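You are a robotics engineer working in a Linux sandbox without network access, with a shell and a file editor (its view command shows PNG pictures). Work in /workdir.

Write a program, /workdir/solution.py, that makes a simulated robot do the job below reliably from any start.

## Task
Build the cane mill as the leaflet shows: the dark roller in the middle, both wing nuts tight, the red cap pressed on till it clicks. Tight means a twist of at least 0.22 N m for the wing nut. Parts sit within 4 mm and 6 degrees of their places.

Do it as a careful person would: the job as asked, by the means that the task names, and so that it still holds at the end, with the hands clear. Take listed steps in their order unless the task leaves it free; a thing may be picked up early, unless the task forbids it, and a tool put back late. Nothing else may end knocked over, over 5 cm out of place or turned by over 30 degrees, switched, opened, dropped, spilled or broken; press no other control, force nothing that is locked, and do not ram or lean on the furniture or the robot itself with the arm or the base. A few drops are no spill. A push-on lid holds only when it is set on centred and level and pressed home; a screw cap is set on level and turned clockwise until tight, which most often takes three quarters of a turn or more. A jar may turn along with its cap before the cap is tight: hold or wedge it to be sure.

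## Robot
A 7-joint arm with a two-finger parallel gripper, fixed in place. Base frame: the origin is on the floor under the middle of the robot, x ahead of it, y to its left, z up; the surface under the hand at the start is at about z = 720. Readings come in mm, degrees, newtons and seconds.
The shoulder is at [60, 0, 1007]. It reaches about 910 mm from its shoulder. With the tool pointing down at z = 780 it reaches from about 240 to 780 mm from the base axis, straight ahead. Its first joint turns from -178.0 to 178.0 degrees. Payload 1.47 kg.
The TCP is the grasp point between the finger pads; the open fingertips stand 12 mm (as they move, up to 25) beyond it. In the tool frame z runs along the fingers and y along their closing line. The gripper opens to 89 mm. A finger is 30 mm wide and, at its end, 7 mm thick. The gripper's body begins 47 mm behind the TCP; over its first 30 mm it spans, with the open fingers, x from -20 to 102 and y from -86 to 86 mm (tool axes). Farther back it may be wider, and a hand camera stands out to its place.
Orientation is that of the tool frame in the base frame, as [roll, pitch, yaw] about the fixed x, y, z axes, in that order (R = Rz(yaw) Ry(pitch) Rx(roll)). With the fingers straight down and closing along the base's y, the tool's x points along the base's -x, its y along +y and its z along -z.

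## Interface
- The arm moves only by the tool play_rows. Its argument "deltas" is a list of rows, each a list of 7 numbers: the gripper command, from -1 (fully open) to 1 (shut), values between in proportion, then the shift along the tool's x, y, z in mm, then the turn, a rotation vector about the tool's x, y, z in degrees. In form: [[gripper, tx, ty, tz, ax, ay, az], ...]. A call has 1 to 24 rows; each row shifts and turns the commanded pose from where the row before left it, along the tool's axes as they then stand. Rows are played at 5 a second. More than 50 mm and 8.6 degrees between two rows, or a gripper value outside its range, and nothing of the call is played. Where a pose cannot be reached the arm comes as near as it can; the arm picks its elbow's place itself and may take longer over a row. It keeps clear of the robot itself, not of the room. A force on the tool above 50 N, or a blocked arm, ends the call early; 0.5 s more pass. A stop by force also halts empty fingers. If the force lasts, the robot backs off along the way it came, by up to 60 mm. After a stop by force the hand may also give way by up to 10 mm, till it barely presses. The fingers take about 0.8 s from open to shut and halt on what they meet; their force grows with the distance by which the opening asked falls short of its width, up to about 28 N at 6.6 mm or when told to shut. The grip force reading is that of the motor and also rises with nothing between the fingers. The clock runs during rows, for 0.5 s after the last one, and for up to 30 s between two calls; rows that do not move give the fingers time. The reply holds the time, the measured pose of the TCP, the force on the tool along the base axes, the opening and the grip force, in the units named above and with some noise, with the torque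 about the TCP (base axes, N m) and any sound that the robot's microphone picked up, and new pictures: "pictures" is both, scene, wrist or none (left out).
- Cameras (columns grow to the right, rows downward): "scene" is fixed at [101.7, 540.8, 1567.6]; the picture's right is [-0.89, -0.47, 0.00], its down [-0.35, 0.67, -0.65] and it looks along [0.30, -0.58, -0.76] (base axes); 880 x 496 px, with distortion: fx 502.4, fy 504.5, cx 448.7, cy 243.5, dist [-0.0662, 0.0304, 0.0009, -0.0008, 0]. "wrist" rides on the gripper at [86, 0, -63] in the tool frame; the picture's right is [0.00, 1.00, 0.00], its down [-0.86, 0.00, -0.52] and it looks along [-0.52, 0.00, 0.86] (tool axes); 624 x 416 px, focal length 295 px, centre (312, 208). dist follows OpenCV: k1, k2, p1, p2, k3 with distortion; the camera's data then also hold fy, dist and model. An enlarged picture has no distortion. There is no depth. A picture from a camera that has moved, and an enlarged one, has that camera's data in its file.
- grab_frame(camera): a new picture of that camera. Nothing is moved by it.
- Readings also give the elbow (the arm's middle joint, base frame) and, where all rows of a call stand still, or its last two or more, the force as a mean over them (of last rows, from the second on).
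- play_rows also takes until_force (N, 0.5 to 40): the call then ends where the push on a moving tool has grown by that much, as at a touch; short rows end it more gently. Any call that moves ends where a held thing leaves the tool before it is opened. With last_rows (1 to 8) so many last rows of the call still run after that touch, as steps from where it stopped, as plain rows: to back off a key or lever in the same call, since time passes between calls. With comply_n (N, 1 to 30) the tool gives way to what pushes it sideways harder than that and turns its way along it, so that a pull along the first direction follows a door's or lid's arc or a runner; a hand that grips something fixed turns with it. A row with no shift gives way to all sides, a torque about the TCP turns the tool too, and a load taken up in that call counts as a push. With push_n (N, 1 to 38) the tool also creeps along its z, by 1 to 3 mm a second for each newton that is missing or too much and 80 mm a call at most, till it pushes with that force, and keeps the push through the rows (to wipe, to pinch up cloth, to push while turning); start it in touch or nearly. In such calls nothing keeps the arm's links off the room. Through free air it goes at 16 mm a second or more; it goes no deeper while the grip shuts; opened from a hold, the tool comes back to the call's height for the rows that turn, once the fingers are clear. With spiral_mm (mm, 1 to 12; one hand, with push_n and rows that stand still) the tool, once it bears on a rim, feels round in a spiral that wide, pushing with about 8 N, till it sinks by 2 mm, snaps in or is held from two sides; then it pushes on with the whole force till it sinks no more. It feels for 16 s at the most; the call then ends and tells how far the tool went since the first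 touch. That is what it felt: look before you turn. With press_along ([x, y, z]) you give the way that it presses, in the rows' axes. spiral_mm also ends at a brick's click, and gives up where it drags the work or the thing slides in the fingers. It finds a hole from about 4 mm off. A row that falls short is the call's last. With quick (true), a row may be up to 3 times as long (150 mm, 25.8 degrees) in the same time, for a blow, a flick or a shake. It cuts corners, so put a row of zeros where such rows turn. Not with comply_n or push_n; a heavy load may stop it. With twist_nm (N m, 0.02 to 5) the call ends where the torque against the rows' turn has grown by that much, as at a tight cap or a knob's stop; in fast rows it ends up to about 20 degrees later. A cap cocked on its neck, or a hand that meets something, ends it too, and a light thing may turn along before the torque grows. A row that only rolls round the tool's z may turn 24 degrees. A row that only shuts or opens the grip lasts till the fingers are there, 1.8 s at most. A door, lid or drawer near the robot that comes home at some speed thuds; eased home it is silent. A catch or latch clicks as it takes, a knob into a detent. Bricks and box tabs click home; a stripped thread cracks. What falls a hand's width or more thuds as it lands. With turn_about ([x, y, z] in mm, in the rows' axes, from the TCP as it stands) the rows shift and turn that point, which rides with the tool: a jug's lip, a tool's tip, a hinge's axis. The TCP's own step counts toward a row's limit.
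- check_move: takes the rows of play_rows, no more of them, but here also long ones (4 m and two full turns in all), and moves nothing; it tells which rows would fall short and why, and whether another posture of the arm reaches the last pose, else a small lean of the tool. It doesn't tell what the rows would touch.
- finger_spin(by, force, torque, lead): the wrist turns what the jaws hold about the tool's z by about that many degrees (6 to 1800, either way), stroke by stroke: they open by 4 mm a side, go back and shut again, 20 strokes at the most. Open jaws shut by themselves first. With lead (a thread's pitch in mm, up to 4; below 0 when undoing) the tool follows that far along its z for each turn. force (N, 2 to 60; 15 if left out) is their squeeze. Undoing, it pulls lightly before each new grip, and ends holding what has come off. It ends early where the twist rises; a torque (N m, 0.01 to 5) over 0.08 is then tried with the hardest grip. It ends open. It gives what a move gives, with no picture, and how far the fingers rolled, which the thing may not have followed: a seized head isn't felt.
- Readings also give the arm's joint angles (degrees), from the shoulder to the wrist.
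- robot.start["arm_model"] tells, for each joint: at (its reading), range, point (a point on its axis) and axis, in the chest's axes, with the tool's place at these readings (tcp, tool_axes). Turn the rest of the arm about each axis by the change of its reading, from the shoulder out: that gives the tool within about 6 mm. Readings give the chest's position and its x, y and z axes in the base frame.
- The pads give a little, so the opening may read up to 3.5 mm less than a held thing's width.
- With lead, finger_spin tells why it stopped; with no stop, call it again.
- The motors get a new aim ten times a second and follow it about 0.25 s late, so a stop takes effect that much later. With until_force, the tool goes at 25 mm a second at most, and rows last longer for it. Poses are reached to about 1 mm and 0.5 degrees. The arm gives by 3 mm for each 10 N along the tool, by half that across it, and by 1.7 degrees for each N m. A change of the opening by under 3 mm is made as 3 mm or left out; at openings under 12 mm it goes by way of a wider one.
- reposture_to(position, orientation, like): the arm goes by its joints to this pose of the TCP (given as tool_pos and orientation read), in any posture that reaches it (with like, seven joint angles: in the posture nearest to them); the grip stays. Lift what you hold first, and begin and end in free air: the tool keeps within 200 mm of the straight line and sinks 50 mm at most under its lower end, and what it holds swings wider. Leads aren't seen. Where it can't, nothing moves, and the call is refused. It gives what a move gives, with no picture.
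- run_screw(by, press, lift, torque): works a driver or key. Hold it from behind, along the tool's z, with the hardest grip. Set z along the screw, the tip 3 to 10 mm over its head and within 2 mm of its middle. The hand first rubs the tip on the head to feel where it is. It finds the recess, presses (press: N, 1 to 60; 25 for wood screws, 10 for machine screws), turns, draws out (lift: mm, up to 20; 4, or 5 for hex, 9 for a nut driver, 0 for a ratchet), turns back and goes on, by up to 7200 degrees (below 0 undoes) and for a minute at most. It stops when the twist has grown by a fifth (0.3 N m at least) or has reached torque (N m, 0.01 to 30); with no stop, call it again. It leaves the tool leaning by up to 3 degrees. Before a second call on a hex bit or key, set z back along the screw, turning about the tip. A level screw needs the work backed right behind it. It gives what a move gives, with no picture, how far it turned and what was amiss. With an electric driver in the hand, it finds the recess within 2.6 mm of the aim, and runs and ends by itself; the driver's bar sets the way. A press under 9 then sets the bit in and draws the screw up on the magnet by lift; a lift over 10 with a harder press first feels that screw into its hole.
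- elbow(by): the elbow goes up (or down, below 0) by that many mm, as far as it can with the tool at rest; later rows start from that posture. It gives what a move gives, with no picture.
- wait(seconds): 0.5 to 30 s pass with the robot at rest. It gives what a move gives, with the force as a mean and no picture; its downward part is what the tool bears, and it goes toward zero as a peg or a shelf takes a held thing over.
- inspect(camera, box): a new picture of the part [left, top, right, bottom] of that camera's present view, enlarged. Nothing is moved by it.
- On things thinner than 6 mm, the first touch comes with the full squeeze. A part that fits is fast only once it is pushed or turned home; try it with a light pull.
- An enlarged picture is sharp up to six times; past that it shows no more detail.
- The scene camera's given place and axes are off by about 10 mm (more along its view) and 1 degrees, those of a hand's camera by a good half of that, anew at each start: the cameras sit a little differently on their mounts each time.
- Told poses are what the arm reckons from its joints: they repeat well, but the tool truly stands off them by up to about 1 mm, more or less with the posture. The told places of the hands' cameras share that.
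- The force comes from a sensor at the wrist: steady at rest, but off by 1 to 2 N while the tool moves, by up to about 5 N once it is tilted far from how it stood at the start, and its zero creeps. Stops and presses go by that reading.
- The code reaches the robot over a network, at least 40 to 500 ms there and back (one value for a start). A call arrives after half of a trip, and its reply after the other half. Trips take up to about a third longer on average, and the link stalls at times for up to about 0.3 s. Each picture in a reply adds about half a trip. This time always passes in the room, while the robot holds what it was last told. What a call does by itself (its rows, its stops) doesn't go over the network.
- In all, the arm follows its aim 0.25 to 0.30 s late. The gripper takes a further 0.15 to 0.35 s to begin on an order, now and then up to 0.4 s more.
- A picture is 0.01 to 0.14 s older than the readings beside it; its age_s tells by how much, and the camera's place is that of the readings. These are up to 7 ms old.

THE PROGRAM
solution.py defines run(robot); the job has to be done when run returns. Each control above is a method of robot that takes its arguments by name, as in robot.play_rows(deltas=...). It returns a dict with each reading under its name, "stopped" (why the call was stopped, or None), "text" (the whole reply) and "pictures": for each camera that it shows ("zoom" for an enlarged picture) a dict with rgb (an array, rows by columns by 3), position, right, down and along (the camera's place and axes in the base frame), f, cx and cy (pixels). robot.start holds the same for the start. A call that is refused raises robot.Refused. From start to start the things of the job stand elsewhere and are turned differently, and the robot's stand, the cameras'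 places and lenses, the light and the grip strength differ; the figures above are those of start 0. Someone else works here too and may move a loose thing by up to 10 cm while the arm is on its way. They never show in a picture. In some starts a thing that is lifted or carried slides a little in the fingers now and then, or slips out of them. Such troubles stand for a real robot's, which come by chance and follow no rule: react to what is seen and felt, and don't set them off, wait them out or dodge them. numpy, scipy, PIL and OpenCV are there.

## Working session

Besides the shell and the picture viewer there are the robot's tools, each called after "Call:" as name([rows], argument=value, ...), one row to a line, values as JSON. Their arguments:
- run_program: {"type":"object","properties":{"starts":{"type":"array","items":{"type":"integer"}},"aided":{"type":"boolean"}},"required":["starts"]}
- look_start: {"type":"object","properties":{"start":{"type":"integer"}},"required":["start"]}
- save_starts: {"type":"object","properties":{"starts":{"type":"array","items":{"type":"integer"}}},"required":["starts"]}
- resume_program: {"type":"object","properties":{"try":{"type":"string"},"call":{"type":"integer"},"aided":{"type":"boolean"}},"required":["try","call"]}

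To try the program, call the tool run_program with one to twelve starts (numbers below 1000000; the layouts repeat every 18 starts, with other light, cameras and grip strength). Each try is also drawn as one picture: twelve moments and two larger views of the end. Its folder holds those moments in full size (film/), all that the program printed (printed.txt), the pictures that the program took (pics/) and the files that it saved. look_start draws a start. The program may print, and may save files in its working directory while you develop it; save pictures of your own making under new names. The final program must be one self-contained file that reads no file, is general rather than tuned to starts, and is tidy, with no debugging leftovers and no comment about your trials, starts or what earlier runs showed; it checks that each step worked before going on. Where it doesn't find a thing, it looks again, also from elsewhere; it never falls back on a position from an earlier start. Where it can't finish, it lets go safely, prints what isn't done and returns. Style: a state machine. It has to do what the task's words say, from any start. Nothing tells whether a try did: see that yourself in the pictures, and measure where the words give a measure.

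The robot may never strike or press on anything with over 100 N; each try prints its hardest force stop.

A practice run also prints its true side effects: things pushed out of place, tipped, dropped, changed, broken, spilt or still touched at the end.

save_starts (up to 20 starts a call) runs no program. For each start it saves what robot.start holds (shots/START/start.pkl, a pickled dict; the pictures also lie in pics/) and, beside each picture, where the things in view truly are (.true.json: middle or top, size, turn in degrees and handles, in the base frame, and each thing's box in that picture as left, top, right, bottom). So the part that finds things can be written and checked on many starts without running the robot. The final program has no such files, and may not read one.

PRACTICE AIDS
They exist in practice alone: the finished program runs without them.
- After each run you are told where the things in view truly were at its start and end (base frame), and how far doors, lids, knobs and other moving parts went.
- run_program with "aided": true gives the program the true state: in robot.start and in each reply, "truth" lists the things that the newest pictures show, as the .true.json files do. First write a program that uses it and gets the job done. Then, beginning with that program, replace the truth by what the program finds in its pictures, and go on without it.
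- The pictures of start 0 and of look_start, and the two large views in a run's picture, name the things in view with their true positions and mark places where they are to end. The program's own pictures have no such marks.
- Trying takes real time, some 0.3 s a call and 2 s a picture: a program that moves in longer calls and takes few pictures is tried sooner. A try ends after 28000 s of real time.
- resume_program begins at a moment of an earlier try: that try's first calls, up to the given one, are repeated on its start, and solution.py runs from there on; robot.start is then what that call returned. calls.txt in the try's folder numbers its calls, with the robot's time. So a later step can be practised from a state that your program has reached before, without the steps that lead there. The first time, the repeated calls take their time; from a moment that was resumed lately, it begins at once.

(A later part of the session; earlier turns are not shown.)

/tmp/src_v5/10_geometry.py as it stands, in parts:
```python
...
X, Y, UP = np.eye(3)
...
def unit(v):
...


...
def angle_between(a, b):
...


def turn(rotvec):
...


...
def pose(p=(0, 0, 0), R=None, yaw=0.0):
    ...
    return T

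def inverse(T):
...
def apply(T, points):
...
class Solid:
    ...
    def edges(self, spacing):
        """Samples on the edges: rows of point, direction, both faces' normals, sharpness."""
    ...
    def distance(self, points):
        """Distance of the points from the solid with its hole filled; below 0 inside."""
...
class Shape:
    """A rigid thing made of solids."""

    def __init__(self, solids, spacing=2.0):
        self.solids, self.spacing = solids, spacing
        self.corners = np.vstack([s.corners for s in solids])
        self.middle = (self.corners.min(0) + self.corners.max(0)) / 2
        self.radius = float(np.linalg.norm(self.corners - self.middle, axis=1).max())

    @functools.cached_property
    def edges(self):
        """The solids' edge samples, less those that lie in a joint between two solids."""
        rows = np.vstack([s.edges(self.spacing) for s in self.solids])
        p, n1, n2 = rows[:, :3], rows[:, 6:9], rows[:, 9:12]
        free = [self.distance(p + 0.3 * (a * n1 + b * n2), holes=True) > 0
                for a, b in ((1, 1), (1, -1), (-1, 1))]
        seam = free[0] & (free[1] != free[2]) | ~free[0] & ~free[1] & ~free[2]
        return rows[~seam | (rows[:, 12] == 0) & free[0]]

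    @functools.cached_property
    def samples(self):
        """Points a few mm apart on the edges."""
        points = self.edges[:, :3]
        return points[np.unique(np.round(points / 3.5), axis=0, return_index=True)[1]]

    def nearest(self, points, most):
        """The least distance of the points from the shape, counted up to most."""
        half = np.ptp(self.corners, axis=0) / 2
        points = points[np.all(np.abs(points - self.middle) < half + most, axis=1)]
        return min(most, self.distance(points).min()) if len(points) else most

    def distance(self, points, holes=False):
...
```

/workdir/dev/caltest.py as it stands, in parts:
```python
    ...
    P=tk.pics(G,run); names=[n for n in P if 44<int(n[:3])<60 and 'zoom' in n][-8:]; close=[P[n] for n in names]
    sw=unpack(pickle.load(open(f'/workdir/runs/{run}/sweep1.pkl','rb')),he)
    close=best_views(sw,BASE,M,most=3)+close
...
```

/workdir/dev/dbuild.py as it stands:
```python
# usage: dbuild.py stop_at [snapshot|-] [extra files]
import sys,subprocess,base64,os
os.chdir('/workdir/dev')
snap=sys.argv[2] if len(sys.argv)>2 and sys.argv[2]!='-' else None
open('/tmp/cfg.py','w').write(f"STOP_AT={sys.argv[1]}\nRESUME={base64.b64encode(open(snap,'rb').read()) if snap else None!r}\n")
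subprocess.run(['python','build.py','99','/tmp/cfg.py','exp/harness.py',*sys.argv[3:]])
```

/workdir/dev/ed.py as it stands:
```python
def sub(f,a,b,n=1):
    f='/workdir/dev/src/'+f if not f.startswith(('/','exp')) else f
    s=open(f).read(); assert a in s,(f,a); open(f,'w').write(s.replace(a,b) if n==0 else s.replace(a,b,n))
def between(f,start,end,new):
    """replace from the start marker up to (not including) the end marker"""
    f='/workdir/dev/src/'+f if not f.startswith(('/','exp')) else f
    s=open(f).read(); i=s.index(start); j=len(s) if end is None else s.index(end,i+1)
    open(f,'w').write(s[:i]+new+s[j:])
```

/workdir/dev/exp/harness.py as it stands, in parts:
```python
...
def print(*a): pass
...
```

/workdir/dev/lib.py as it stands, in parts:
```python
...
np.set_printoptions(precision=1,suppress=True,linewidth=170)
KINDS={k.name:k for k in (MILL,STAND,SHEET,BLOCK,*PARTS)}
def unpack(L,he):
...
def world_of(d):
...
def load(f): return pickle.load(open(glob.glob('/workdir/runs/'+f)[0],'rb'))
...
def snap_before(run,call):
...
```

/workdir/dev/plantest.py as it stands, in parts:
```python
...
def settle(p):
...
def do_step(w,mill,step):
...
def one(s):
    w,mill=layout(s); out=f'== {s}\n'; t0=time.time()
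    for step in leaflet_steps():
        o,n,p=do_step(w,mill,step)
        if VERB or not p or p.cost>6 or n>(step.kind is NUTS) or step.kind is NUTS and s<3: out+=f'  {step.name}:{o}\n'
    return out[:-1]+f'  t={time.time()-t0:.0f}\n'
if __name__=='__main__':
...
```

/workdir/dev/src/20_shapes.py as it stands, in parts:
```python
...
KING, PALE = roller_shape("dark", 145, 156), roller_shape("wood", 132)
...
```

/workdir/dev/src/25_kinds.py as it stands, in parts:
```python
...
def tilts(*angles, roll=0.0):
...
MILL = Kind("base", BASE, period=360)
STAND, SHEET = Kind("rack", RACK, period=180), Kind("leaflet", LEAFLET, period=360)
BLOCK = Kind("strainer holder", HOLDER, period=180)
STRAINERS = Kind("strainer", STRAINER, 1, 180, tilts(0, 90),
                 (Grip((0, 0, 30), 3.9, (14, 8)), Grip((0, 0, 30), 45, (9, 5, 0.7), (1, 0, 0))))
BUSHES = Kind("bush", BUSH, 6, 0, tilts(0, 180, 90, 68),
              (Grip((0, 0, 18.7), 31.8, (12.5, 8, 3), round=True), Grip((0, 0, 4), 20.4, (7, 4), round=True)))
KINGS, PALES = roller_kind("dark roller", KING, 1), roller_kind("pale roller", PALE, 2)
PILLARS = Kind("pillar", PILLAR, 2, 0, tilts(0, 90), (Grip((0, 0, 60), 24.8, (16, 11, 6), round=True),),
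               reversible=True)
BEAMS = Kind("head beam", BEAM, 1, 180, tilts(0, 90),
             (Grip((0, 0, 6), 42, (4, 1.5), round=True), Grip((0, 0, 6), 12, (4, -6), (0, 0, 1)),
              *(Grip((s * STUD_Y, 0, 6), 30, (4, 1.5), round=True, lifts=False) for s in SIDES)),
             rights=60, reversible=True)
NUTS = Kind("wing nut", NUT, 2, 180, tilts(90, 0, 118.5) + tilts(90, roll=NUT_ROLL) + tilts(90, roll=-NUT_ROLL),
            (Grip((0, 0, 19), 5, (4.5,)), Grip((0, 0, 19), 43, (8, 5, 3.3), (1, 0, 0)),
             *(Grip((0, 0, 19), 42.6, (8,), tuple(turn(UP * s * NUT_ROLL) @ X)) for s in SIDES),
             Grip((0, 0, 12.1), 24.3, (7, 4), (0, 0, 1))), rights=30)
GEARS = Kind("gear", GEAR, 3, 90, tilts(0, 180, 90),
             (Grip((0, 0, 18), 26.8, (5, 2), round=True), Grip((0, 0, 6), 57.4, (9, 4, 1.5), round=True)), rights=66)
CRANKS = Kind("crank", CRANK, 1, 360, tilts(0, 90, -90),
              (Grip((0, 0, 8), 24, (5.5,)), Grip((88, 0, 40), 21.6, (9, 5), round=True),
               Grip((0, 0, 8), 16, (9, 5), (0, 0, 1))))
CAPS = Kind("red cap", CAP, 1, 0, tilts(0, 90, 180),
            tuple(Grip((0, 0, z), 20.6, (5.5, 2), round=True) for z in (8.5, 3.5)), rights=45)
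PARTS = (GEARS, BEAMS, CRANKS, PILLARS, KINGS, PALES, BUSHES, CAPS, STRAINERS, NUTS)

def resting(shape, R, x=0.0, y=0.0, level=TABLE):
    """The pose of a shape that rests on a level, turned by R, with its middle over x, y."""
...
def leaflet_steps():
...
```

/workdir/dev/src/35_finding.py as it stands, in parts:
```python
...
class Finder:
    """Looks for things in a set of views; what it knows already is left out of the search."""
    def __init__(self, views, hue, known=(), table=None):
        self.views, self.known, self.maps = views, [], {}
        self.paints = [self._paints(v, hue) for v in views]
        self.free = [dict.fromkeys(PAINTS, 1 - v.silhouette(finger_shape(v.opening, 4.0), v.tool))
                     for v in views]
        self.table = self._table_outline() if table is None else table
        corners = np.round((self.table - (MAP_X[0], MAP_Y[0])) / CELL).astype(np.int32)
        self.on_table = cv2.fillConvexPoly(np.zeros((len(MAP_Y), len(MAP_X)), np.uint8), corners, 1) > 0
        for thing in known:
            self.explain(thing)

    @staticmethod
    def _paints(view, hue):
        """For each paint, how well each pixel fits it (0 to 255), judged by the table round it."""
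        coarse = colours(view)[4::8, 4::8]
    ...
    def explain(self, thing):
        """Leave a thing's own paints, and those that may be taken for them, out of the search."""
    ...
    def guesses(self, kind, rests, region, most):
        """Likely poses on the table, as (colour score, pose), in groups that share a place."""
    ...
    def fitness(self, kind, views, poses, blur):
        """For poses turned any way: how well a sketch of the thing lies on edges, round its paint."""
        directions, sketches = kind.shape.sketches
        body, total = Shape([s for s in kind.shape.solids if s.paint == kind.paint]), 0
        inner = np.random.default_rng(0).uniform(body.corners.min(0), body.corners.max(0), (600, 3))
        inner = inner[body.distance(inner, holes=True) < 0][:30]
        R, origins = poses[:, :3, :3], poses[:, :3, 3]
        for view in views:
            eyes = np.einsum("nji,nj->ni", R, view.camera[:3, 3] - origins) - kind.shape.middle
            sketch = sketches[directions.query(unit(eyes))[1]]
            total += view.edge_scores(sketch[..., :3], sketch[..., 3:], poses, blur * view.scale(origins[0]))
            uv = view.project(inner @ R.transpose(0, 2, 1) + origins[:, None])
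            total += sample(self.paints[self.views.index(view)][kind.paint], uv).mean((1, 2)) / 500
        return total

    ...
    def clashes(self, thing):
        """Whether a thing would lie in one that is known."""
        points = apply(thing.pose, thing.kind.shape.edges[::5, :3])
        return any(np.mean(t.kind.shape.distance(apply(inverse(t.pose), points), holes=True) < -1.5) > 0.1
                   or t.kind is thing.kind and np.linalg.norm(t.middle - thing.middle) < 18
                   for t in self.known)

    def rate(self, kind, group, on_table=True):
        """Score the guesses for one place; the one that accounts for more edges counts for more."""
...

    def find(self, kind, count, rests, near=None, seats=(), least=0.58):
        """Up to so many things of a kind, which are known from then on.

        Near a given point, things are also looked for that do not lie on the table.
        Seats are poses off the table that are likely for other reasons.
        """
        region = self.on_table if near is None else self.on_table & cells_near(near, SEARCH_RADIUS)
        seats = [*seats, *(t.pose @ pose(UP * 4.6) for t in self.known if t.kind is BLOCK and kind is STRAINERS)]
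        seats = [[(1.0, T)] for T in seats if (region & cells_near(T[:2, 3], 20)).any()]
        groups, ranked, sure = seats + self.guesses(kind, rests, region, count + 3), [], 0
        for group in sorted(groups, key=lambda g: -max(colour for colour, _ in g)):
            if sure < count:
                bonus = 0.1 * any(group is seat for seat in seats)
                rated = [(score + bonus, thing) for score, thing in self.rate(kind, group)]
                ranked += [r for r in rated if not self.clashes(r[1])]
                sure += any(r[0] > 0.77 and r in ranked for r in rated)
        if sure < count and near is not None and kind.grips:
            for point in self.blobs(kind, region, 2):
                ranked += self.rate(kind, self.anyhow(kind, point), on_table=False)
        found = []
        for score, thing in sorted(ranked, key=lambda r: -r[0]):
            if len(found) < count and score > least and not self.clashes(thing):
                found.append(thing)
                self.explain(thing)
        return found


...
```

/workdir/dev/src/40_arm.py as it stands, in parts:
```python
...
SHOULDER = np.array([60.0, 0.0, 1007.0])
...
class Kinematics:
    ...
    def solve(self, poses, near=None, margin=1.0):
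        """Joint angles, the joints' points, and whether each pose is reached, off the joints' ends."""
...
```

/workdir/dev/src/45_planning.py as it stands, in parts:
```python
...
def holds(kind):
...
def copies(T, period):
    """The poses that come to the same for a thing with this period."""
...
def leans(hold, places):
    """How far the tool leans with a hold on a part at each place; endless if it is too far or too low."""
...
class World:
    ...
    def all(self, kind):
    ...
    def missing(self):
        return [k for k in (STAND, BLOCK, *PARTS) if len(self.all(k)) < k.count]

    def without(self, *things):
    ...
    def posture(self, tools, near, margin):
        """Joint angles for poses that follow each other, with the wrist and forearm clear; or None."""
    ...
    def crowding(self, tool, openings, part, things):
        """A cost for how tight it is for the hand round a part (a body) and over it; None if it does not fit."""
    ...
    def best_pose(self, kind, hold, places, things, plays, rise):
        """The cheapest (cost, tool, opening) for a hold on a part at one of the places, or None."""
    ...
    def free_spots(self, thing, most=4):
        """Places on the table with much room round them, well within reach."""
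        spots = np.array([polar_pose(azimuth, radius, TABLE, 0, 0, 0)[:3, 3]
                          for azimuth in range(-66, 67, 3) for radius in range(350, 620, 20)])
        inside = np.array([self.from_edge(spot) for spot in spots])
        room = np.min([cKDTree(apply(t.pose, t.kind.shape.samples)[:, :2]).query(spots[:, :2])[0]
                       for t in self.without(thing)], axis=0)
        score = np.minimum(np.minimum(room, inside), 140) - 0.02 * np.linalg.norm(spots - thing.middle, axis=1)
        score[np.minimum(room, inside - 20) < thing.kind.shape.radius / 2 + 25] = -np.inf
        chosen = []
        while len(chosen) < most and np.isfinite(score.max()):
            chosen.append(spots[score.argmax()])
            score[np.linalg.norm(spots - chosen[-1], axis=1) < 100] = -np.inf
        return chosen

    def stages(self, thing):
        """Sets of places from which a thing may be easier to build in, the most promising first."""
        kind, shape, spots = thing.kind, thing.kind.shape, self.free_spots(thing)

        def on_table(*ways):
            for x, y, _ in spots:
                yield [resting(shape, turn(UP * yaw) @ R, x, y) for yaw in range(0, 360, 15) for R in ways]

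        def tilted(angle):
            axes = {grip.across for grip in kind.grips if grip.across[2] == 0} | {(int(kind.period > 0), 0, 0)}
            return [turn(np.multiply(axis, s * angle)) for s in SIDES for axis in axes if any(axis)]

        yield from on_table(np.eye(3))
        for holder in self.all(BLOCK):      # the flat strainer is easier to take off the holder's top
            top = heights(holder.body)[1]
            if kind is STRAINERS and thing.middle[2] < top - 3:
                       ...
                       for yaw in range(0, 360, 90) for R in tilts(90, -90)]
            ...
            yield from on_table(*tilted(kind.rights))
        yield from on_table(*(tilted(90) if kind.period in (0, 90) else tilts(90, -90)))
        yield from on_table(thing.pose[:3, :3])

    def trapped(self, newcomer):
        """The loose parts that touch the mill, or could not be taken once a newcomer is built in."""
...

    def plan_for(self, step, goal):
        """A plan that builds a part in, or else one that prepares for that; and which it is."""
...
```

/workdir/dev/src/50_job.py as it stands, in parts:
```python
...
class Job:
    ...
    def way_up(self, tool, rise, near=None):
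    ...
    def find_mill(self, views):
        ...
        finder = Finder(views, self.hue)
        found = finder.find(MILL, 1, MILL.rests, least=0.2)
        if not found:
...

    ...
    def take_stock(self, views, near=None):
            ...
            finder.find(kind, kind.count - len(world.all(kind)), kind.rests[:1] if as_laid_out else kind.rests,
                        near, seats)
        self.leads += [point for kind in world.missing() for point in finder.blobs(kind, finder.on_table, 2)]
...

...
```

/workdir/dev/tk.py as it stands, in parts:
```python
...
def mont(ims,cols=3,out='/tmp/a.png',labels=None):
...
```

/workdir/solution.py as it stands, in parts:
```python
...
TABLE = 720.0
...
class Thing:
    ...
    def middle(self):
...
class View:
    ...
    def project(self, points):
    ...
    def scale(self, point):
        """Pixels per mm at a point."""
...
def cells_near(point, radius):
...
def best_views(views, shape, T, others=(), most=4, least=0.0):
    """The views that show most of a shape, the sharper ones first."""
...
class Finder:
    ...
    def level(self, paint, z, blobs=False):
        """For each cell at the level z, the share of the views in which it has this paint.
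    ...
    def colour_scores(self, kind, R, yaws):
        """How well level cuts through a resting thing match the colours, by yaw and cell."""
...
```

```bash
cd /workdir/dev; cat > /tmp/dbg.py <<'E'
import sys; sys.argv=['x']; __name__='x'
exec(open('/workdir/dev/plantest.py').read())
import collections
def last_snap(run):
    return snap_before(run,99999)
def why(w,t,straight=False):
    C=collections.Counter(); oth=w.without(t); src=np.array(copies(t.pose,t.kind.period))
    for h in holds(t.kind):
        if straight and not h.straight: continue
        L=leans(h,src)
        for P,l in zip(src,L):
            if not np.isfinite(l): continue
            tool=P@h.tool; g=t.kind.grips.index(h.grip)
            if not w.kinematics.solve([tool])[2][0]: C['reach']+=1; continue
            op=(h.grip.width,min(h.grip.width+8,88.8))
            if w.crowding(tool,op,(t.kind.shape,P),oth) is None:
                hit=[o.kind.name for o in oth if w.crowding(tool,op,(t.kind.shape,P),[o]) is None] if w.crowding(tool,op,(t.kind.shape,P),[]) is not None else ['self']
                C[f'crowd g{g} {sorted(set(hit))}']+=1; continue
            if w.posture([tool],None,1.0) is None: C[f'posture g{g}']+=1; continue
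            if not w.way_up(tool,90,oth,(t.kind.shape,inverse(h.tool))): C[f'way g{g} L{l:.0f}']+=1; continue
            C[f'ok g{g} L{l:.0f}']+=1
    print(t.kind.name,t.middle,dict(C))
def play(d,upto=99,verb=False):
    w=world_of(d); mill=w.all(MILL)[0]; out=''
    for step in leaflet_steps()[len(d['built']):upto]:
        o,n,p=do_step(w,mill,step)
        if verb or not p or p.cost>6 or n>(step.kind is NUTS): out+=f'  {step.name}:{o}\n'
    return out
E
cat > /tmp/t.py <<'E'
exec(open('/tmp/dbg.py').read())
d=last_snap('026_start27'); w=world_of(d)
for t in w.things: print(t.kind.name,t.middle,round(t.tilt),end='; ')
why(w,w.all(STRAINERS)[0],True)
print(play(d))
E
time python /tmp/t.py
```

```text
base [469. 119. 791.] 0; leaflet [740. 108. 858.] 0; rack [521. 425. 734.] 0; gear [ 388. -279.  731.] 0; gear [ 497. -252.  731.] 0; gear [ 295. -249.  731.] 0; head beam [378. -87. 726.] 0; crank [ 468. -131.  750.] 0; pillar [ 716. -226.  758.] 0; pillar [580. -44. 758.] 0; dark roller [641. 144. 769.] 60; pale roller [598. 281. 786.] 0; pale roller [290. 622. 786.] 0; bush [752. 378. 732.] 0; bush [614. 424. 732.] 0; bush [327. 527. 732.] 0; bush [279. 312. 732.] 0; bush [334. 426. 732.] 0; bush [358. 295. 732.] 0; red cap [ 219. -216.  726.] 0; strainer [828. 287. 739.] 7; wing nut [306. 136. 729.] 90; wing nut [242. -77. 729.] 90; strainer holder [375. 131. 728.] 0; strainer [828. 287. 739.] {'reach': 4}
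  strainer: NO PLAN [(array([828., 287., 739.]), 7)] 7s
  middle roller: [641. 144.]@60>0 g1 hc2.0 c7.0 L19/45; build g0 hc0.0 c0.0 L0/0 4s
  right upper bush: [752. 378.]@0>0 g0 hc0.9 c6.6 L33/33; build g0 hc0.0 c0.5 L0/0 3s
  right wing nut: [242. -77.]@90>90 g4 hc3.2 c5.5 L10/10; [327. 411.]@90>30 g3 hc2.0 c5.7 L0/60; build g0 hc0.0 c0.2 L0/0 2s

real	0m36.194s
user	0m36.046s
sys	0m0.194s
```

```bash
cd /workdir/dev; cat findtest.py | head -40; cat searchtest.py | head -30; python -c "
import json
for t in json.load(open('/workdir/shots/9/pics/000_scene.true.json')): print({k:v for k,v in t.items() if k!='box'})
" | cut -c1-170
```

```text
exec(open('/workdir/dev/lib.py').read())
def one(s):
    he,L,table=pickle.load(open(f'survey/found{s}.pkl','rb'))
    W=[View(v['pic'],he,88.8) for v in pickle.load(open(f'survey/{s}.pkl','rb'))]
    old=[Thing(KINDS[n],T) for n,T in L]; t=time.time(); hue=table_hue(W); mill=old[0]
    F=Finder(W,hue,[mill,find_leaflet([v for v in W if v.f<1.2*W[0].f],mill)])
    log=[]; rate=F.rate
    def spy(*a,**k): r=rate(*a,**k); log.extend(r); return r
    F.rate=spy
    for k in(STAND,BLOCK,*PARTS): F.find(k,k.count,k.rests if ALL or k in(KINGS,PALES) else k.rests[:1])
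    out=f'== {s} t={time.time()-t:.0f}'
    for k in (STAND,BLOCK,*PARTS):
        got=[x for x in F.known if x.kind is k]; sc=[r[0] for r in log if r[1] in got]
        rej=[r for r in log if r[1].kind is k and not F.clashes(r[1])]
        err=max([min([np.linalg.norm(a.middle-b.middle)+abs(a.tilt-b.tilt)/5 for a in got]+[999]) for b in old if b.kind is k]+[0])
        if len(got)!=k.count or err>4 or min(sc+[1])<.66 or max([r[0] for r in rej]+[0])>.52:
            out+=f' | {k.name} {len(got)}/{k.count} err {err:.0f} min {min(sc+[1]):.2f} rej {max([r[0] for r in rej]+[0]):.2f}'
    import resource; return out+f" mem {resource.getrusage(0).ru_maxrss>>10}"
if __name__=='__main__':
    ALL=sys.argv[1]=='all'; import multiprocessing as mp; cv2.setNumThreads(1)
    with mp.Pool(2) as p:
        for o in p.imap(one,[int(a) for a in sys.argv[2:]]): print(o,flush=True)
exec(open('/workdir/dev/lib.py').read())
def test(f,point,kind,show=True):
    d=load(f); s=d['snap']; V=unpack(d['views'],s['he']); w=world_of(s)
    known=[t for i,t in enumerate(w.things) if i not in d['new']]
    t=time.time(); F=Finder(V,s['hue'],known,w.table); rate=F.rate
    def spy(*a,**k):
        r=rate(*a,**k)
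        if r: print('  ',k or '',[(round(x[0],2),x[1].middle,round(x[1].tilt)) for x in sorted(r,key=lambda x:-x[0])[:2]])
        return r
    F.rate=spy
    if ANY:
        pts=F.blobs(kind,F.on_table&cells_near(point,130),2); print('blobs',pts)
        r=F.rate(kind,F.anyhow(kind,pts[0]),on_table=False); got=[max(r,key=lambda x:x[0])[1]]
    else: got=F.find(kind,1,kind.rests,point)
    print(f,[(x.middle,round(x.tilt),x.pose[2,:3]) for x in got],f'{time.time()-t:.0f}s')
    ims=[]
    for x in got:
        for v in best_views(V,*x.body,[k.body for k in known],most=3):
            im=tk.draw(G,v,[x.body],up=2,others=[k.body for k in known]); u=v.project(x.middle[None])[0]*2; r=x.kind.shape.radius*v.scale(x.middle)*3
            ims.append(cv2.warpAffine(im,np.array([[100/r,0,100-u[0]*100/r],[0,100/r,100-u[1]*100/r]]),(200,200)))
    return ims
if __name__=='__main__':
    ims=[]
    for ANY in (0,1):
        ims+=test('023_start6/search500.pkl',(473,121),NUTS)
        ims+=test('023_start5/'+os.path.basename(sorted(glob.glob('/workdir/runs/023_start5/search*'))[-1]),(315,-60),BUSHES)
    tk.mont(ims,6)Traceback (most recent call last):
  File "<string>", line 3, in <module>
    for t in json.load(open('/workdir/shots/9/pics/000_scene.true.json')): print({k:v for k,v in t.items() if k!='box'})
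                                                                                                 ^^^^^^^
AttributeError: 'str' object has no attribute 'items'
```

```bash
cd /workdir/dev; cat > stocktest.py <<'E'
exec(open('/workdir/dev/lib.py').read())
def stock(run):
    d=snap_before(run,100); V=unpack(load(run+'/sweep1.pkl'),d['he']); w=world_of(d); t=time.time()
    F=Finder(V,d['hue'],w.all(MILL)+w.all(SHEET),w.table); log=[]; rate=F.rate
    def spy(*a,**k): r=rate(*a,**k); log.extend(r); return r
    F.rate=spy
    for k in (STAND,BLOCK,*PARTS):
        got=F.find(k,k.count,k.rests if k in(KINGS,PALES) else k.rests[:1])
        print(k.name,[(x.middle,round(x.tilt),[round(r[0],2) for r in log if r[1] is x][0]) for x in got],'rej',[(round(r[0],2),r[1].middle) for r in sorted(log,key=lambda r:-r[0]) if r[1].kind is k and r[1] not in got and not F.clashes(r[1])][:2])
    print(time.time()-t); return V,F
if __name__=='__main__': stock(sys.argv[1])
E
python stocktest.py 026_start27; python -c "
import json
d=json.load(open('/workdir/shots/9/pics/000_scene.true.json')); print(d.keys())
for t in d['things']: print({k:v for k,v in t.items() if k not in('box',)})
" | cut -c1-150
```

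```text
rack [(array([520.9, 424.8, 734. ]), 0, np.float64(0.94))] rej []
strainer holder [] rej [(np.float64(0.49), array([282.2, 629. , 728.1])), (np.float64(0.41), array([275.8, 656.9, 728.1]))]
gear [(array([ 387.6, -279.1,  731. ]), 0, np.float64(0.9)), (array([ 496.8, -251.7,  731. ]), 0, np.float64(0.88)), (array([ 295.1, -248.7,  731. ]), 0, np.float64(0.85))] rej []
head beam [(array([378.4, -86.7, 726. ]), 0, np.float64(0.92))] rej []
crank [(array([ 468.1, -130.8,  750. ]), 0, np.float64(0.92))] rej []
pillar [(array([ 715.6, -225.8,  757.5]), 0, np.float64(0.97)), (array([579.8, -43.7, 757.5]), 0, np.float64(0.89))] rej []
dark roller [(array([640.6, 144. , 768.8]), 60, np.float64(0.77))] rej []
pale roller [(array([598.4, 281.2, 786. ]), 0, np.float64(0.89)), (array([290., 622., 786.]), 0, np.float64(0.85))] rej []
bush [(array([751.9, 377.6, 731.5]), 0, np.float64(0.93)), (array([613.9, 423.5, 731.5]), 0, np.float64(0.92)), (array([326.6, 526.8, 731.5]), 0, np.float64(0.88)), (array([279.3, 312.2, 731.5]), 0, np.float64(0.85)), (array([334.1, 426.4, 731.5]), 0, np.float64(0.81)), (array([357.6, 295.1, 731.5]), 0, np.float64(0.81))] rej []
red cap [(array([ 219. , -215.7,  726.2]), 0, np.float64(0.92))] rej []
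strainer [(array([819.3, 288.5, 739.6]), 7, np.float64(0.61))] rej [(np.float64(0.58), array([699.7, 316. , 739. ])), (np.float64(0.55), array([714.1, 312.5, 739. ]))]
wing nut [(array([305.7, 136.2, 729.3]), 90, np.float64(0.81)), (array([241.9, -77.5, 729.3]), 90, np.float64(0.8))] rej []
45.03957939147949
dict_keys(['time_s', 'things'])
{'name': 'pale roller', 'centre': [289.0, 623.0, 786.0], 'size': [48.0, 48.0, 132.0], 'yaw': -110.0, 'tilt': 0, 'foot_top_z': [720.0, 852.0]}
{'name': 'brass bush', 'centre': [751.0, 378.0, 731.0], 'size': [32.0, 32.0, 23.0], 'yaw': -60.0, 'tilt': 0, 'foot_top_z': [720.0, 743.0]}
{'name': 'brass bush', 'centre': [613.0, 424.0, 731.0], 'size': [32.0, 32.0, 23.0], 'yaw': 83.0, 'tilt': 0, 'foot_top_z': [720.0, 743.0]}
{'name': 'brass bush', 'centre': [279.0, 312.0, 731.0], 'size': [32.0, 32.0, 23.0], 'yaw': 161.0, 'tilt': 0, 'foot_top_z': [720.0, 743.0]}
{'name': 'black pillar', 'centre': [714.0, -225.0, 757.0], 'size': [25.0, 25.0, 75.0], 'yaw': -70.0, 'tilt': 0, 'foot_top_z': [720.0, 795.0]}
{'name': 'brass bush', 'centre': [334.0, 426.0, 731.0], 'size': [32.0, 32.0, 23.0], 'yaw': -123.0, 'tilt': 0, 'foot_top_z': [720.0, 743.0]}
{'name': 'brass bush', 'centre': [356.0, 296.0, 731.0], 'size': [32.0, 32.0, 23.0], 'yaw': -86.0, 'tilt': 0, 'foot_top_z': [720.0, 743.0]}
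{'name': 'brass bush', 'centre': [326.0, 526.0, 731.0], 'size': [32.0, 32.0, 23.0], 'yaw': 106.0, 'tilt': 0, 'foot_top_z': [720.0, 743.0]}
{'name': 'dark king roller', 'centre': [640.0, 145.0, 768.0], 'size': [48.0, 48.0, 156.0], 'yaw': 129.0, 'tilt': 61, 'foot_top_z': [701.0, 835.0]}
{'name': 'red head beam', 'centre': [377.0, -86.0, 726.0], 'size': [242.0, 42.0, 12.0], 'yaw': 89.0, 'tilt': 0, 'foot_top_z': [720.0, 732.0]}
{'name': 'yellow gear', 'centre': [496.0, -251.0, 731.0], 'size': [58.0, 58.0, 22.0], 'yaw': 29.0, 'tilt': 0, 'foot_top_z': [720.0, 742.0]}
{'name': 'yellow gear', 'centre': [294.0, -248.0, 731.0], 'size': [58.0, 58.0, 22.0], 'yaw': 107.0, 'tilt': 0, 'foot_top_z': [720.0, 742.0]}
{'name': 'black pillar', 'centre': [579.0, -44.0, 757.0], 'size': [25.0, 25.0, 75.0], 'yaw': -109.0, 'tilt': 0, 'foot_top_z': [720.0, 795.0]}
{'name': 'yellow gear', 'centre': [387.0, -278.0, 731.0], 'size': [58.0, 58.0, 22.0], 'yaw': -52.0, 'tilt': 0, 'foot_top_z': [720.0, 742.0]}
{'name': 'mill crank', 'centre': [467.0, -130.0, 751.0], 'size': [111.0, 24.0, 62.0], 'yaw': 45.0, 'tilt': 0, 'foot_top_z': [720.0, 782.0]}
{'name': 'juice strainer', 'centre': [375.0, 132.0, 744.0], 'size': [45.0, 4.0, 38.0], 'yaw': -83.0, 'tilt': 0, 'foot_top_z': [725.0, 763.0]}
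```

```bash
cd /workdir/dev; grep -n "PARTS" src/* exp/harness.py lib.py | cut -c1-160; python - <<'E'
from ed import *
sub('25_kinds.py','PARTS = (GEARS, BEAMS, CRANKS, PILLARS, KINGS, PALES, BUSHES, CAPS, STRAINERS, NUTS)','''# In the order in which they are looked for: what is plain to see first.
LOOSE_KINDS = (STAND, GEARS, BEAMS, CRANKS, PILLARS, KINGS, PALES, BLOCK, BUSHES, CAPS, STRAINERS, NUTS)''')
sub('45_planning.py','(STAND, BLOCK, *PARTS)','LOOSE_KINDS')
sub('50_job.py','''                        near, seats)''','''                        near, seats, least=0.66 if near is None else 0.58)''')
sub('35_finding.py','seats=(), least=0.58)','seats=(), least=0.2)')
sub('50_job.py','finder.find(MILL, 1, MILL.rests, least=0.2)','finder.find(MILL, 1, MILL.rests)')
sub('exp/harness.py','(MILL,STAND,SHEET,BLOCK,*PARTS)','(MILL,SHEET,*LOOSE_KINDS)')
sub('/workdir/dev/lib.py','(MILL,STAND,SHEET,BLOCK,*PARTS)','(MILL,SHEET,*LOOSE_KINDS)')
sub('/workdir/dev/stocktest.py','(STAND,BLOCK,*PARTS)','LOOSE_KINDS')
sub('/workdir/dev/stocktest.py','else k.rests[:1])','else k.rests[:1],least=.66)')
sub('/workdir/dev/stocktest.py',"        print(k.name,","        if len(got)<k.count or k in(BLOCK,STRAINERS) or min([r[0] for r in log if r[1] in got])<.75: print(k.name,")
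sub('/workdir/dev/stocktest.py',"round(r[0],2)","round(float(r[0]),2)",0)
E
(for r in 27 20 21; do echo $r; python stocktest.py 026_start$r; done > /tmp/a.txt &  for r in 22 33 34; do echo $r; python stocktest.py 026_start$r; done > /tmp/b.txt; wait); cat /tmp/a.txt /tmp/b.txt | sed 's/array//g'
```

```text
src/25_kinds.py:83:PARTS = (GEARS, BEAMS, CRANKS, PILLARS, KINGS, PALES, BUSHES, CAPS, STRAINERS, NUTS)
src/45_planning.py:86:        return [k for k in (STAND, BLOCK, *PARTS) if len(self.all(k)) < k.count]
exp/harness.py:5:KINDS={k.name:k for k in (MILL,STAND,SHEET,BLOCK,*PARTS)}
lib.py:4:KINDS={k.name:k for k in (MILL,STAND,SHEET,BLOCK,*PARTS)}
27
strainer holder [(([375.4, 130.6, 728.1]), 0, 0.9)] rej []
strainer [(([375.4, 131.3, 743.6]), 0, 0.9)] rej []
42.12191605567932
20
strainer holder [(([438.4, -79.8, 728.1]), 0, 0.87)] rej []
strainer [(([437.4, -81.3, 743.6]), 0, 0.9)] rej []
44.560184478759766
21
strainer holder [(([362.1, -94.9, 728.1]), 0, 0.88)] rej []
strainer [(([362.5, -96.1, 743.6]), 0, 0.87)] rej []
42.206241846084595
22
dark roller [(([436. , 346.2, 798. ]), 0, 0.73)] rej []
strainer holder [(([345.9,   0.5, 728.1]), 0, 0.86)] rej []
strainer [(([346.3,  -0.2, 743.6]), 0, 0.86)] rej []
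48.14368510246277
33
pale roller [(([729.5, 160. , 744. ]), 90, 0.8), (([701.8, 162.1, 744. ]), 90, 0.67)] rej [(0.34, ([ 324.4, -192.6,  771.6])), (0.33, ([ 308.7, -188.4,  744. ]))]
strainer holder [(([ 303.2, -170.5,  728.1]), 0, 0.86)] rej []
strainer [(([ 303.8, -170.8,  743.6]), 0, 0.88)] rej []
48.234131813049316
34
strainer holder [(([334. , -10.7, 728.1]), 0, 0.86)] rej []
strainer [(([334.9, -11. , 743.6]), 0, 0.89)] rej []
43.94349241256714
```

```bash
cd /workdir/dev; python - <<'E'
from ed import *
sub('10_geometry.py','''    def nearest(self, points, most):''','''    @functools.cached_property
    def filling(self):
        """Some points inside."""
        points = np.random.default_rng(0).uniform(self.corners.min(0), self.corners.max(0), (2000, 3))
        return points[self.distance(points, holes=True) < 0][:100]

    def nearest(self, points, most):''')
between('35_finding.py','        body, total = Shape([s for s in kind.shape.solids if s.paint == kind.paint]), 0','        R, origins =','''        inner, total = Shape([s for s in kind.shape.solids if s.paint == kind.paint]).filling[:30], 0
''')
between('35_finding.py','        points = apply(thing.pose, thing.kind.shape.edges[::5, :3])','                   or t.kind is thing.kind','''        points = apply(thing.pose, thing.kind.shape.filling)
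        return any(np.mean(t.kind.shape.distance(apply(inverse(t.pose), points), holes=True) < -1) > 0.1
''')
E
python stocktest.py 026_start33 | sed 's/array//g'; grep -E "found" ../runs/026_start33/log.txt | head -3 | cut -c1-300; python -c "
import json
d=json.load(open('/workdir/shots/15/pics/000_scene.true.json'))
for t in d['things']:
  if 'roller' in t['name']: print({k:v for k,v in t.items() if k not in('box',)})
"; python - <<'E'
exec(open('/workdir/dev/lib.py').read())
d=snap_before('026_start33',100)
print([(n,apply(T,KINDS[n].shape.middle)) for n,T,b in d['things'] if 'roller' in n])
E
```

```text
pale roller [(([729.5, 160. , 744. ]), 90, 0.8)] rej [(0.34, ([ 324.4, -192.6,  771.6])), (0.33, ([ 308.7, -188.4,  744. ]))]
strainer holder [(([ 303.2, -170.5,  728.1]), 0, 0.86)] rej []
strainer [(([ 303.8, -170.8,  743.6]), 0, 0.88)] rej []
44.056320905685425
  found 22 min 0.80 missing [] leads []
  found [pale roller [446.6 190.6 743.2]@91 s0.75] missing [] leads []
243 reposture_to REFUSED it found no way there; nothing moved
{'name': 'pale roller', 'centre': [731.0, 160.0, 744.0], 'size': [48.0, 48.0, 132.0], 'yaw': 86.0, 'tilt': 90, 'foot_top_z': [710.0, 778.0]}
{'name': 'dark king roller', 'centre': [424.0, 272.0, 798.0], 'size': [48.0, 48.0, 156.0], 'yaw': -133.0, 'tilt': 0, 'foot_top_z': [720.0, 876.0]}
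[('dark roller', array([423.4, 271.3, 798. ])), ('pale roller', array([606.3, 170.2, 792.5])), ('pale roller', array([729.5, 160. , 744. ]))]
```

```bash
cd /workdir/dev; python - <<'E'
from ed import *
sub('35_finding.py','count + 3), [], 0','count + 6), [], 0')
E
python stocktest.py 026_start33 | sed 's/array//g' & 
cat > /tmp/t.py <<'E'
exec(open('/tmp/dbg.py').read())
for run in ('026_start34','026_start20','026_start33'):
    d=snap_before(run,100); print(run); print(play(d),flush=True)
E
time python /tmp/t.py | sed 's/array//g'; wait
```

```text
pale roller [(([729.5, 160. , 744. ]), 90, 0.8)] rej [(0.34, ([ 324.4, -192.6,  771.6])), (0.33, ([ 308.7, -188.4,  744. ]))]
strainer holder [(([ 303.2, -170.5,  728.1]), 0, 0.86)] rej []
strainer [(([ 303.8, -170.8,  743.6]), 0, 0.88)] rej []
54.88874435424805
026_start34
  strainer: [432. -23.]@0>0 g3 hc3.0 c0.3 L0/0; build g0 hc0.0 c1.4 L0/0 21s
  right upper bush: [713. 362.]@0>0 g0 hc0.0 c1.2 L10/10; build g0 hc0.0 c0.5 L0/0 1s

026_start20
  middle lower bush: [679. -23.]@0>0 g3 hc2.0 c0.5 L0/0; build g0 hc0.0 c0.4 L0/0 16s
  right roller: [749. 497.]@90>90 g1 hc2.9 c7.2 L36/36; [444. 474.]@90>90 g1 hc2.0 c2.0 L0/0; [444. 474.]@90>90 g1 hc2.0 c2.0 L0/0; [444. 474.]@90>90 g1 hc2.0 c2.0 L0/0; [444. 474.]@90>90 g1 hc2.0 c2.0 L0/0; LOOP 29s
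  right upper bush: [597. 584.]@0>0 g0 hc0.0 c2.4 L20/20; build g0 hc0.0 c0.5 L0/0 1s
  crank: [ 329. -171.]@1>0 g1 hc2.0 c2.1 L1/0; build g0 hc0.0 c0.3 L0/0 1s

026_start33
  right roller: [729. 160.]@90>90 g1 hc2.0 c3.0 L0/0; [432. 215.]@90>0 g1 hc2.0 c7.4 L33/57; build g0 hc0.0 c0.0 L0/0 5s
  left upper bush: [208.  98.]@0>0 g0 hc0.0 c1.5 L10/10; build g0 hc0.0 c0.5 L0/0 3s
  right upper bush: [210.  40.]@0>0 g0 hc0.0 c2.4 L20/20; build g0 hc0.0 c0.5 L0/0 3s
  crank: [ 376. -107.]@0>0 g0 hc3.0 c4.5 L10/10; build g0 hc0.0 c0.3 L0/0 18s

real	3m8.617s
user	4m1.619s
sys	0m1.204s
```

```bash
cd /workdir/dev; cat > /tmp/t.py <<'E'
exec(open('/tmp/dbg.py').read())
d=snap_before('026_start20',100); w=world_of(d); mill=w.all(MILL)[0]; S=leaflet_steps()
for step in S[:6]: do_step(w,mill,step)
p,b=w.plan_for(S[6],mill.pose@S[6].place); t=p.thing; t.pose=settle(p); print(t.middle,t.pose[:3,2]*10)
print([(x.kind.name,x.middle) for x in w.things if np.linalg.norm(x.middle-t.middle)<230])
why(w,t); print(w.free_spots(t)); pickle.dump([(x.kind.name,x.pose,x.built_in) for x in w.things],open('/tmp/w.pkl','wb'))
w.picks={}
for st in itertools.islice(w.stages(t),4):
    pl=np.array(st); src=np.array(copies(t.pose,90))
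    for h in holds(PALES):
        if np.isfinite(leans(h,src).min()+leans(h,pl).min()) and h.cost<2.1:
            a=w.best_pose(PALES,h,src,w.without(t),(8,4),90); b=w.best_pose(PALES,h,pl,w.without(t),(3.5,),90)
            print(round(leans(h,src).min()),round(leans(h,pl).min()),a and round(a[0]),b and round(b[0]),end=' | ')
    print()
E
time python /tmp/t.py | sed 's/array//g'
```

```text
[444. 474. 744.] [9. 5. 0.]
[('rack', ([646., 370., 734.])), ('pale roller', ([444., 474., 744.])), ('bush', ([597., 584., 732.])), ('bush', ([450., 251., 732.]))]
pale roller [444. 474. 744.] {'reach': 177, "crowd g0 ['self']": 29, 'ok g0 L10': 2, 'way g0 L10': 2, 'ok g0 L15': 4, 'ok g0 L33': 2, 'ok g0 L45': 1, 'ok g1 L20': 20, 'ok g1 L10': 20, 'ok g1 L0': 4, 'ok g1 L15': 26, 'ok g1 L33': 18, 'ok g1 L45': 7, 'ok g1 L60': 7, "crowd g1 ['self']": 33, 'ok g1 L25': 14, 'ok g1 L18': 24, 'ok g1 L21': 21, 'ok g1 L36': 20, 'ok g1 L47': 8, 'ok g1 L30': 3, 'way g1 L25': 2}
[([444., 474., 720.]), ([401., 379., 720.]), ([503., 359., 720.]), ([359., 217., 720.])]
57 33 None None | 57 33 None None | 57 33 None None | 45 45 None None | 45 45 None None | 45 45 None None | 33 57 None None | 33 57 None 3 | 33 57 None None | 33 57 None None | 57 33 None None | 57 33 None None | 57 33 None None | 45 45 None None | 45 45 None None | 45 45 None None | 33 57 None None | 33 57 None None | 33 57 None 3 | 33 57 None None | 57 33 None 2 | 45 45 None 3 | 33 57 None 3 | 57 33 None 2 | 45 45 None 3 | 33 57 None None | 
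57 33 None None | 57 33 None None | 57 33 None None | 45 45 None None | 45 45 None None | 45 45 None None | 33 57 None None | 33 57 None 3 | 33 57 None None | 33 57 None None | 57 33 None None | 57 33 None None | 57 33 None None | 45 45 None None | 45 45 None None | 45 45 None None | 33 57 None None | 33 57 None None | 33 57 None 3 | 33 57 None None | 57 33 None 2 | 45 45 None 3 | 33 57 None 3 | 57 33 None 2 | 45 45 None 3 | 33 57 None None | 
57 33 None None | 57 33 None None | 57 33 None None | 45 45 None None | 45 45 None None | 45 45 None None | 33 57 None None | 33 57 None 3 | 33 57 None None | 33 57 None None | 57 33 None None | 57 33 None None | 57 33 None None | 45 45 None None | 45 45 None None | 45 45 None None | 33 57 None None | 33 57 None None | 33 57 None 3 | 33 57 None None | 57 33 None 2 | 45 45 None 3 | 33 57 None 3 | 57 33 None 2 | 45 45 None 3 | 33 57 None None | 
57 33 None None | 57 33 None None | 57 33 None None | 45 45 None None | 45 45 None None | 45 45 None None | 33 57 None None | 33 57 None 4 | 33 57 None None | 33 57 None None | 57 33 None None | 57 33 None None | 57 33 None None | 45 45 None None | 45 45 None None | 45 45 None None | 33 57 None None | 33 57 None None | 33 57 None 3 | 33 57 None None | 57 33 None 2 | 45 45 None 3 | 33 57 None 3 | 57 33 None 2 | 45 45 None 3 | 33 57 None None | 
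real	1m6.149s
user	1m5.601s
sys	0m0.160s
```

```bash
cd /workdir/dev; python - <<'E'
from ed import *
between('45_planning.py','        def on_table(*ways):','        def tilted(angle):','''        def on_table(*ways, towards=-1.0):
            for spot in spots:
                places = [resting(shape, turn(UP * yaw) @ R, *spot[:2]) for yaw in range(0, 360, 15) for R in ways]
                yield [T for T in places if unit((SHOULDER - spot)[:2]) @ T[:2, 2] >= towards]

''')
between('45_planning.py','        yield from on_table(*(tilted(90) if','    def trapped(','''        lying = tilted(90) if kind.period in (0, 90) else tilts(90, -90)
        yield from on_table(*lying, towards=0.6)        # its top to the robot: so it is easiest to stand up
        yield from on_table(*lying)
        yield from on_table(thing.pose[:3, :3])

''')
sub('45_planning.py','''        score = np.minimum(np.minimum(room, inside), 140) - 0.02 * np.linalg.norm(spots - thing.middle, axis=1)
''','''        score = np.minimum(np.minimum(room, inside), 140) - 0.02 * np.linalg.norm(spots - thing.middle, axis=1)
        score -= 0.15 * np.abs(np.linalg.norm((spots - SHOULDER)[:, :2], axis=1) - 470)
''')
E
cat > /tmp/t.py <<'E'
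exec(open('/tmp/dbg.py').read())
for run in ('026_start20',):
    d=snap_before(run,100); print(run); print(play(d),flush=True)
E
python /tmp/t.py | sed 's/array//g' &
cat > /tmp/t2.py <<'E'
exec(open('/workdir/dev/lib.py').read())
run='026_start33'; d=snap_before(run,100); V=unpack(load(run+'/sweep1.pkl'),d['he']); w=world_of(d)
F=Finder(V,d['hue'],[t for t in w.things if t.kind in (MILL,SHEET,STAND,GEARS,BEAMS,CRANKS,PILLARS,KINGS)],w.table)
for g in F.guesses(PALES,PALES.rests,F.on_table,8):
    print([(round(c,2),apply(T,PALE.middle),round(angle_between(T[:3,2],UP))) for c,T in g][:3],[(round(float(s),2),t.middle) for s,t in sorted(F.rate(PALES,g),key=lambda r:-r[0])[:2]])
print([(t.kind.name,t.middle) for t in F.known if t.kind in (STAND,SHEET,MILL)])
E
python /tmp/t2.py | sed 's/array//g'; wait
```

```text
[(0.69, ([732., 160., 744.]), 90), (0.73, ([732. , 164. , 754.6]), 75), (0.68, ([728. , 164. , 762.8]), 60)] [(0.8, ([729.5, 160. , 744. ])), (0.44, ([730. , 155.8, 754.6]))]
[(0.42, ([696., 160., 786.]), 0), (0.6, ([696., 164., 744.]), 90), (0.63, ([696. , 160. , 754.6]), 75)] [(0.67, ([701.8, 162.1, 744. ])), (0.45, ([699. , 158.1, 754.6]))]
[(0.51, ([ 304., -184.,  744.]), 90), (0.48, ([ 312. , -164. ,  754.6]), 75), (0.42, ([ 312. , -168. ,  762.8]), 60)] [(0.34, ([ 324.4, -192.6,  771.6])), (0.33, ([ 308.7, -188.4,  744. ]))]
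[(0.45, ([712., 192., 744.]), 90), (0.43, ([708. , 192. , 754.6]), 75), (0.39, ([708. , 192. , 762.8]), 60)] [(0.25, ([710.5, 182.4, 771.6])), (0.24, ([709.3, 181.5, 754.6]))]
[(0.43, ([ 316., -152.,  744.]), 90), (0.42, ([ 316. , -152. ,  754.6]), 75), (0.39, ([ 324. , -156. ,  762.8]), 60)] [(0.28, ([ 328.1, -166.7,  762.8])), (0.25, ([ 325.2, -172. ,  771.6]))]
[(0.42, ([716., 132., 744.]), 90), (0.41, ([716. , 132. , 754.6]), 75), (0.4, ([716. , 132. , 762.8]), 60)] [(0.32, ([706.4, 132.1, 762.8])), (0.3, ([714.6, 130.7, 754.6]))]
[(0.38, ([752., 136., 744.]), 90), (0.33, ([752. , 136. , 754.6]), 75), (0.29, ([752. , 136. , 762.8]), 60)] [(0.31, ([751.7, 129.7, 754.6])), (0.27, ([741.8, 130.8, 744. ]))]
[(0.26, ([ 340., -176.,  744.]), 90), (0.31, ([ 340. , -176. ,  754.6]), 75), (0.34, ([ 340. , -176. ,  762.8]), 60)] [(0.24, ([ 349.2, -177.6,  762.8])), (0.24, ([ 349.5, -179.9,  754.6]))]
[('base', ([ 466.9, -130.8,  791.4])), ('leaflet', ([ 737.4, -128.2,  858. ])), ('rack', ([606.7, 170.3, 734. ]))]
026_start20
  middle lower bush: [679. -23.]@0>0 g3 hc2.0 c0.5 L0/0; build g0 hc0.0 c0.4 L0/0 19s
  right roller: [749. 497.]@90>90 g1 hc2.9 c7.9 L36/36; [428. 409.]@90>0 g0 hc0.9 c6.3 L33/57; build g0 hc0.0 c0.1 L0/0 12s
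  right upper bush: [597. 584.]@0>0 g0 hc0.0 c2.5 L20/20; build g0 hc0.0 c0.5 L0/0 1s
  crank: [ 329. -171.]@1>0 g1 hc2.0 c2.1 L1/0; build g0 hc0.0 c0.3 L0/0 0s
```

```bash
cd /workdir/dev; python - <<'E'
from ed import *
sub('35_finding.py','count + 6), [], 0','count + 4), [], 0')
sub('35_finding.py','''                self.explain(thing)
        return found
''','''                self.explain(thing)
        if 0 < len(found) < count:      # what has been found may have outshone the rest
            found += self.find(kind, count - len(found), rests, near, least=least)
        return found
''')
sub('/workdir/dev/stocktest.py','r[1] is x][0]','r[1] is x][0]')
E
python stocktest.py 026_start33 | sed 's/array//g'; python dbuild.py 99; free -m
```

```text
pale roller [(([729.5, 160. , 744. ]), 90, 0.8)] rej [(0.35, ([ 322.6, -226.1,  762.8])), (0.34, ([ 324.4, -192.6,  771.6]))]
strainer holder [(([ 303.2, -170.5,  728.1]), 0, 0.86)] rej []
strainer [(([ 303.8, -170.8,  743.6]), 0, 0.88)] rej []
65.62638235092163
2225 lines
               total        used        free      shared  buff/cache   available
Mem:            3984         380        3511          13         321        3604
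Swap:              0           0           0
```

```bash
cd /workdir/dev; grep -n "STAND" /tmp/src_v5/* ../runs/026_start33/solution.py | cut -c1-200 | head; cat > /tmp/t2.py <<'E'
exec(open('/workdir/dev/lib.py').read())
run='026_start33'; d=snap_before(run,100); V=unpack(load(run+'/sweep1.pkl'),d['he']); w=world_of(d)
F=Finder(V,d['hue'],[t for t in w.things if t.kind in (MILL,SHEET,STAND,GEARS,BEAMS,CRANKS,PILLARS,KINGS)],w.table)
m=cells_near((606,170),10)
print(F.colour_scores(PALES,np.eye(3),[0])[0][m].max(),[float(F.level('wood',TABLE+z)[m].mean().round(2)) for z in (3,10,20,36,55,75)])
t=[t for t in w.all(PALES) if t.tilt<5][0]
ims=[]
for v in best_views(V,*t.body,most=4):
    u=v.project(t.middle[None])[0]; r=120*v.scale(t.middle); M=np.array([[120/r,0,120-u[0]*120/r],[0,120/r,120-u[1]*120/r]]); i=V.index(v)
    ims+=[cv2.warpAffine(v.rgb,M,(240,240)),cv2.warpAffine(np.dstack([F.paints[i]['wood'],F.paints[i]['wood']*F.free[i]['wood'],F.paints[i]['dark']]),M,(240,240))]
tk.mont(ims,4)
E
python /tmp/t2.py; grep -n "def mont" -A6 tk.py
```

```text
/tmp/src_v5/25_kinds.py:58:STAND, SHEET = Kind("rack", RACK, period=180), Kind("leaflet", LEAFLET, period=360)
/tmp/src_v5/35_finding.py:181:            holes = [T for t in self.known if t.kind is STAND and kind in (KINGS, PALES) for T in rack_holes(t)]
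/tmp/src_v5/45_planning.py:86:        return [k for k in (STAND, BLOCK, *PARTS) if len(self.all(k)) < k.count]
/tmp/src_v5/45_planning.py:237:            yield [P for rack in self.all(STAND) for T in rack_holes(rack)
/tmp/src_v5/50_job.py:357:        stand = next((t for t in self.world.all(STAND) + self.world.all(BLOCK)
../runs/026_start33/solution.py:411:STAND, SHEET = Kind("rack", RACK, period=180), Kind("leaflet", LEAFLET, period=360)
../runs/026_start33/solution.py:869:            holes = [T for t in self.known if t.kind is STAND and kind in (KINGS, PALES) for T in rack_holes(t)]
../runs/026_start33/solution.py:1333:        return [k for k in (STAND, BLOCK, *PARTS) if len(self.all(k)) < k.count]
../runs/026_start33/solution.py:1484:            yield [P for rack in self.all(STAND) for T in rack_holes(rack)
../runs/026_start33/solution.py:1880:        stand = next((t for t in self.world.all(STAND) + self.world.all(BLOCK)
0.07376063909286108 [0.0, 0.0, 0.0, 0.0, 0.0, 0.0]
18:def mont(ims,cols=3,out='/tmp/a.png',labels=None):
19-    from PIL import Image,ImageDraw
20-    w=max(i.shape[1] for i in ims);h=max(i.shape[0] for i in ims)
21-    W=Image.new('RGB',(w*cols,h*((len(ims)+cols-1)//cols)))
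22-    for j,i in enumerate(ims):
23-        im=Image.fromarray(i)
24-        if labels: ImageDraw.Draw(im).text((3,3),str(labels[j]),fill=(0,255,255))
```

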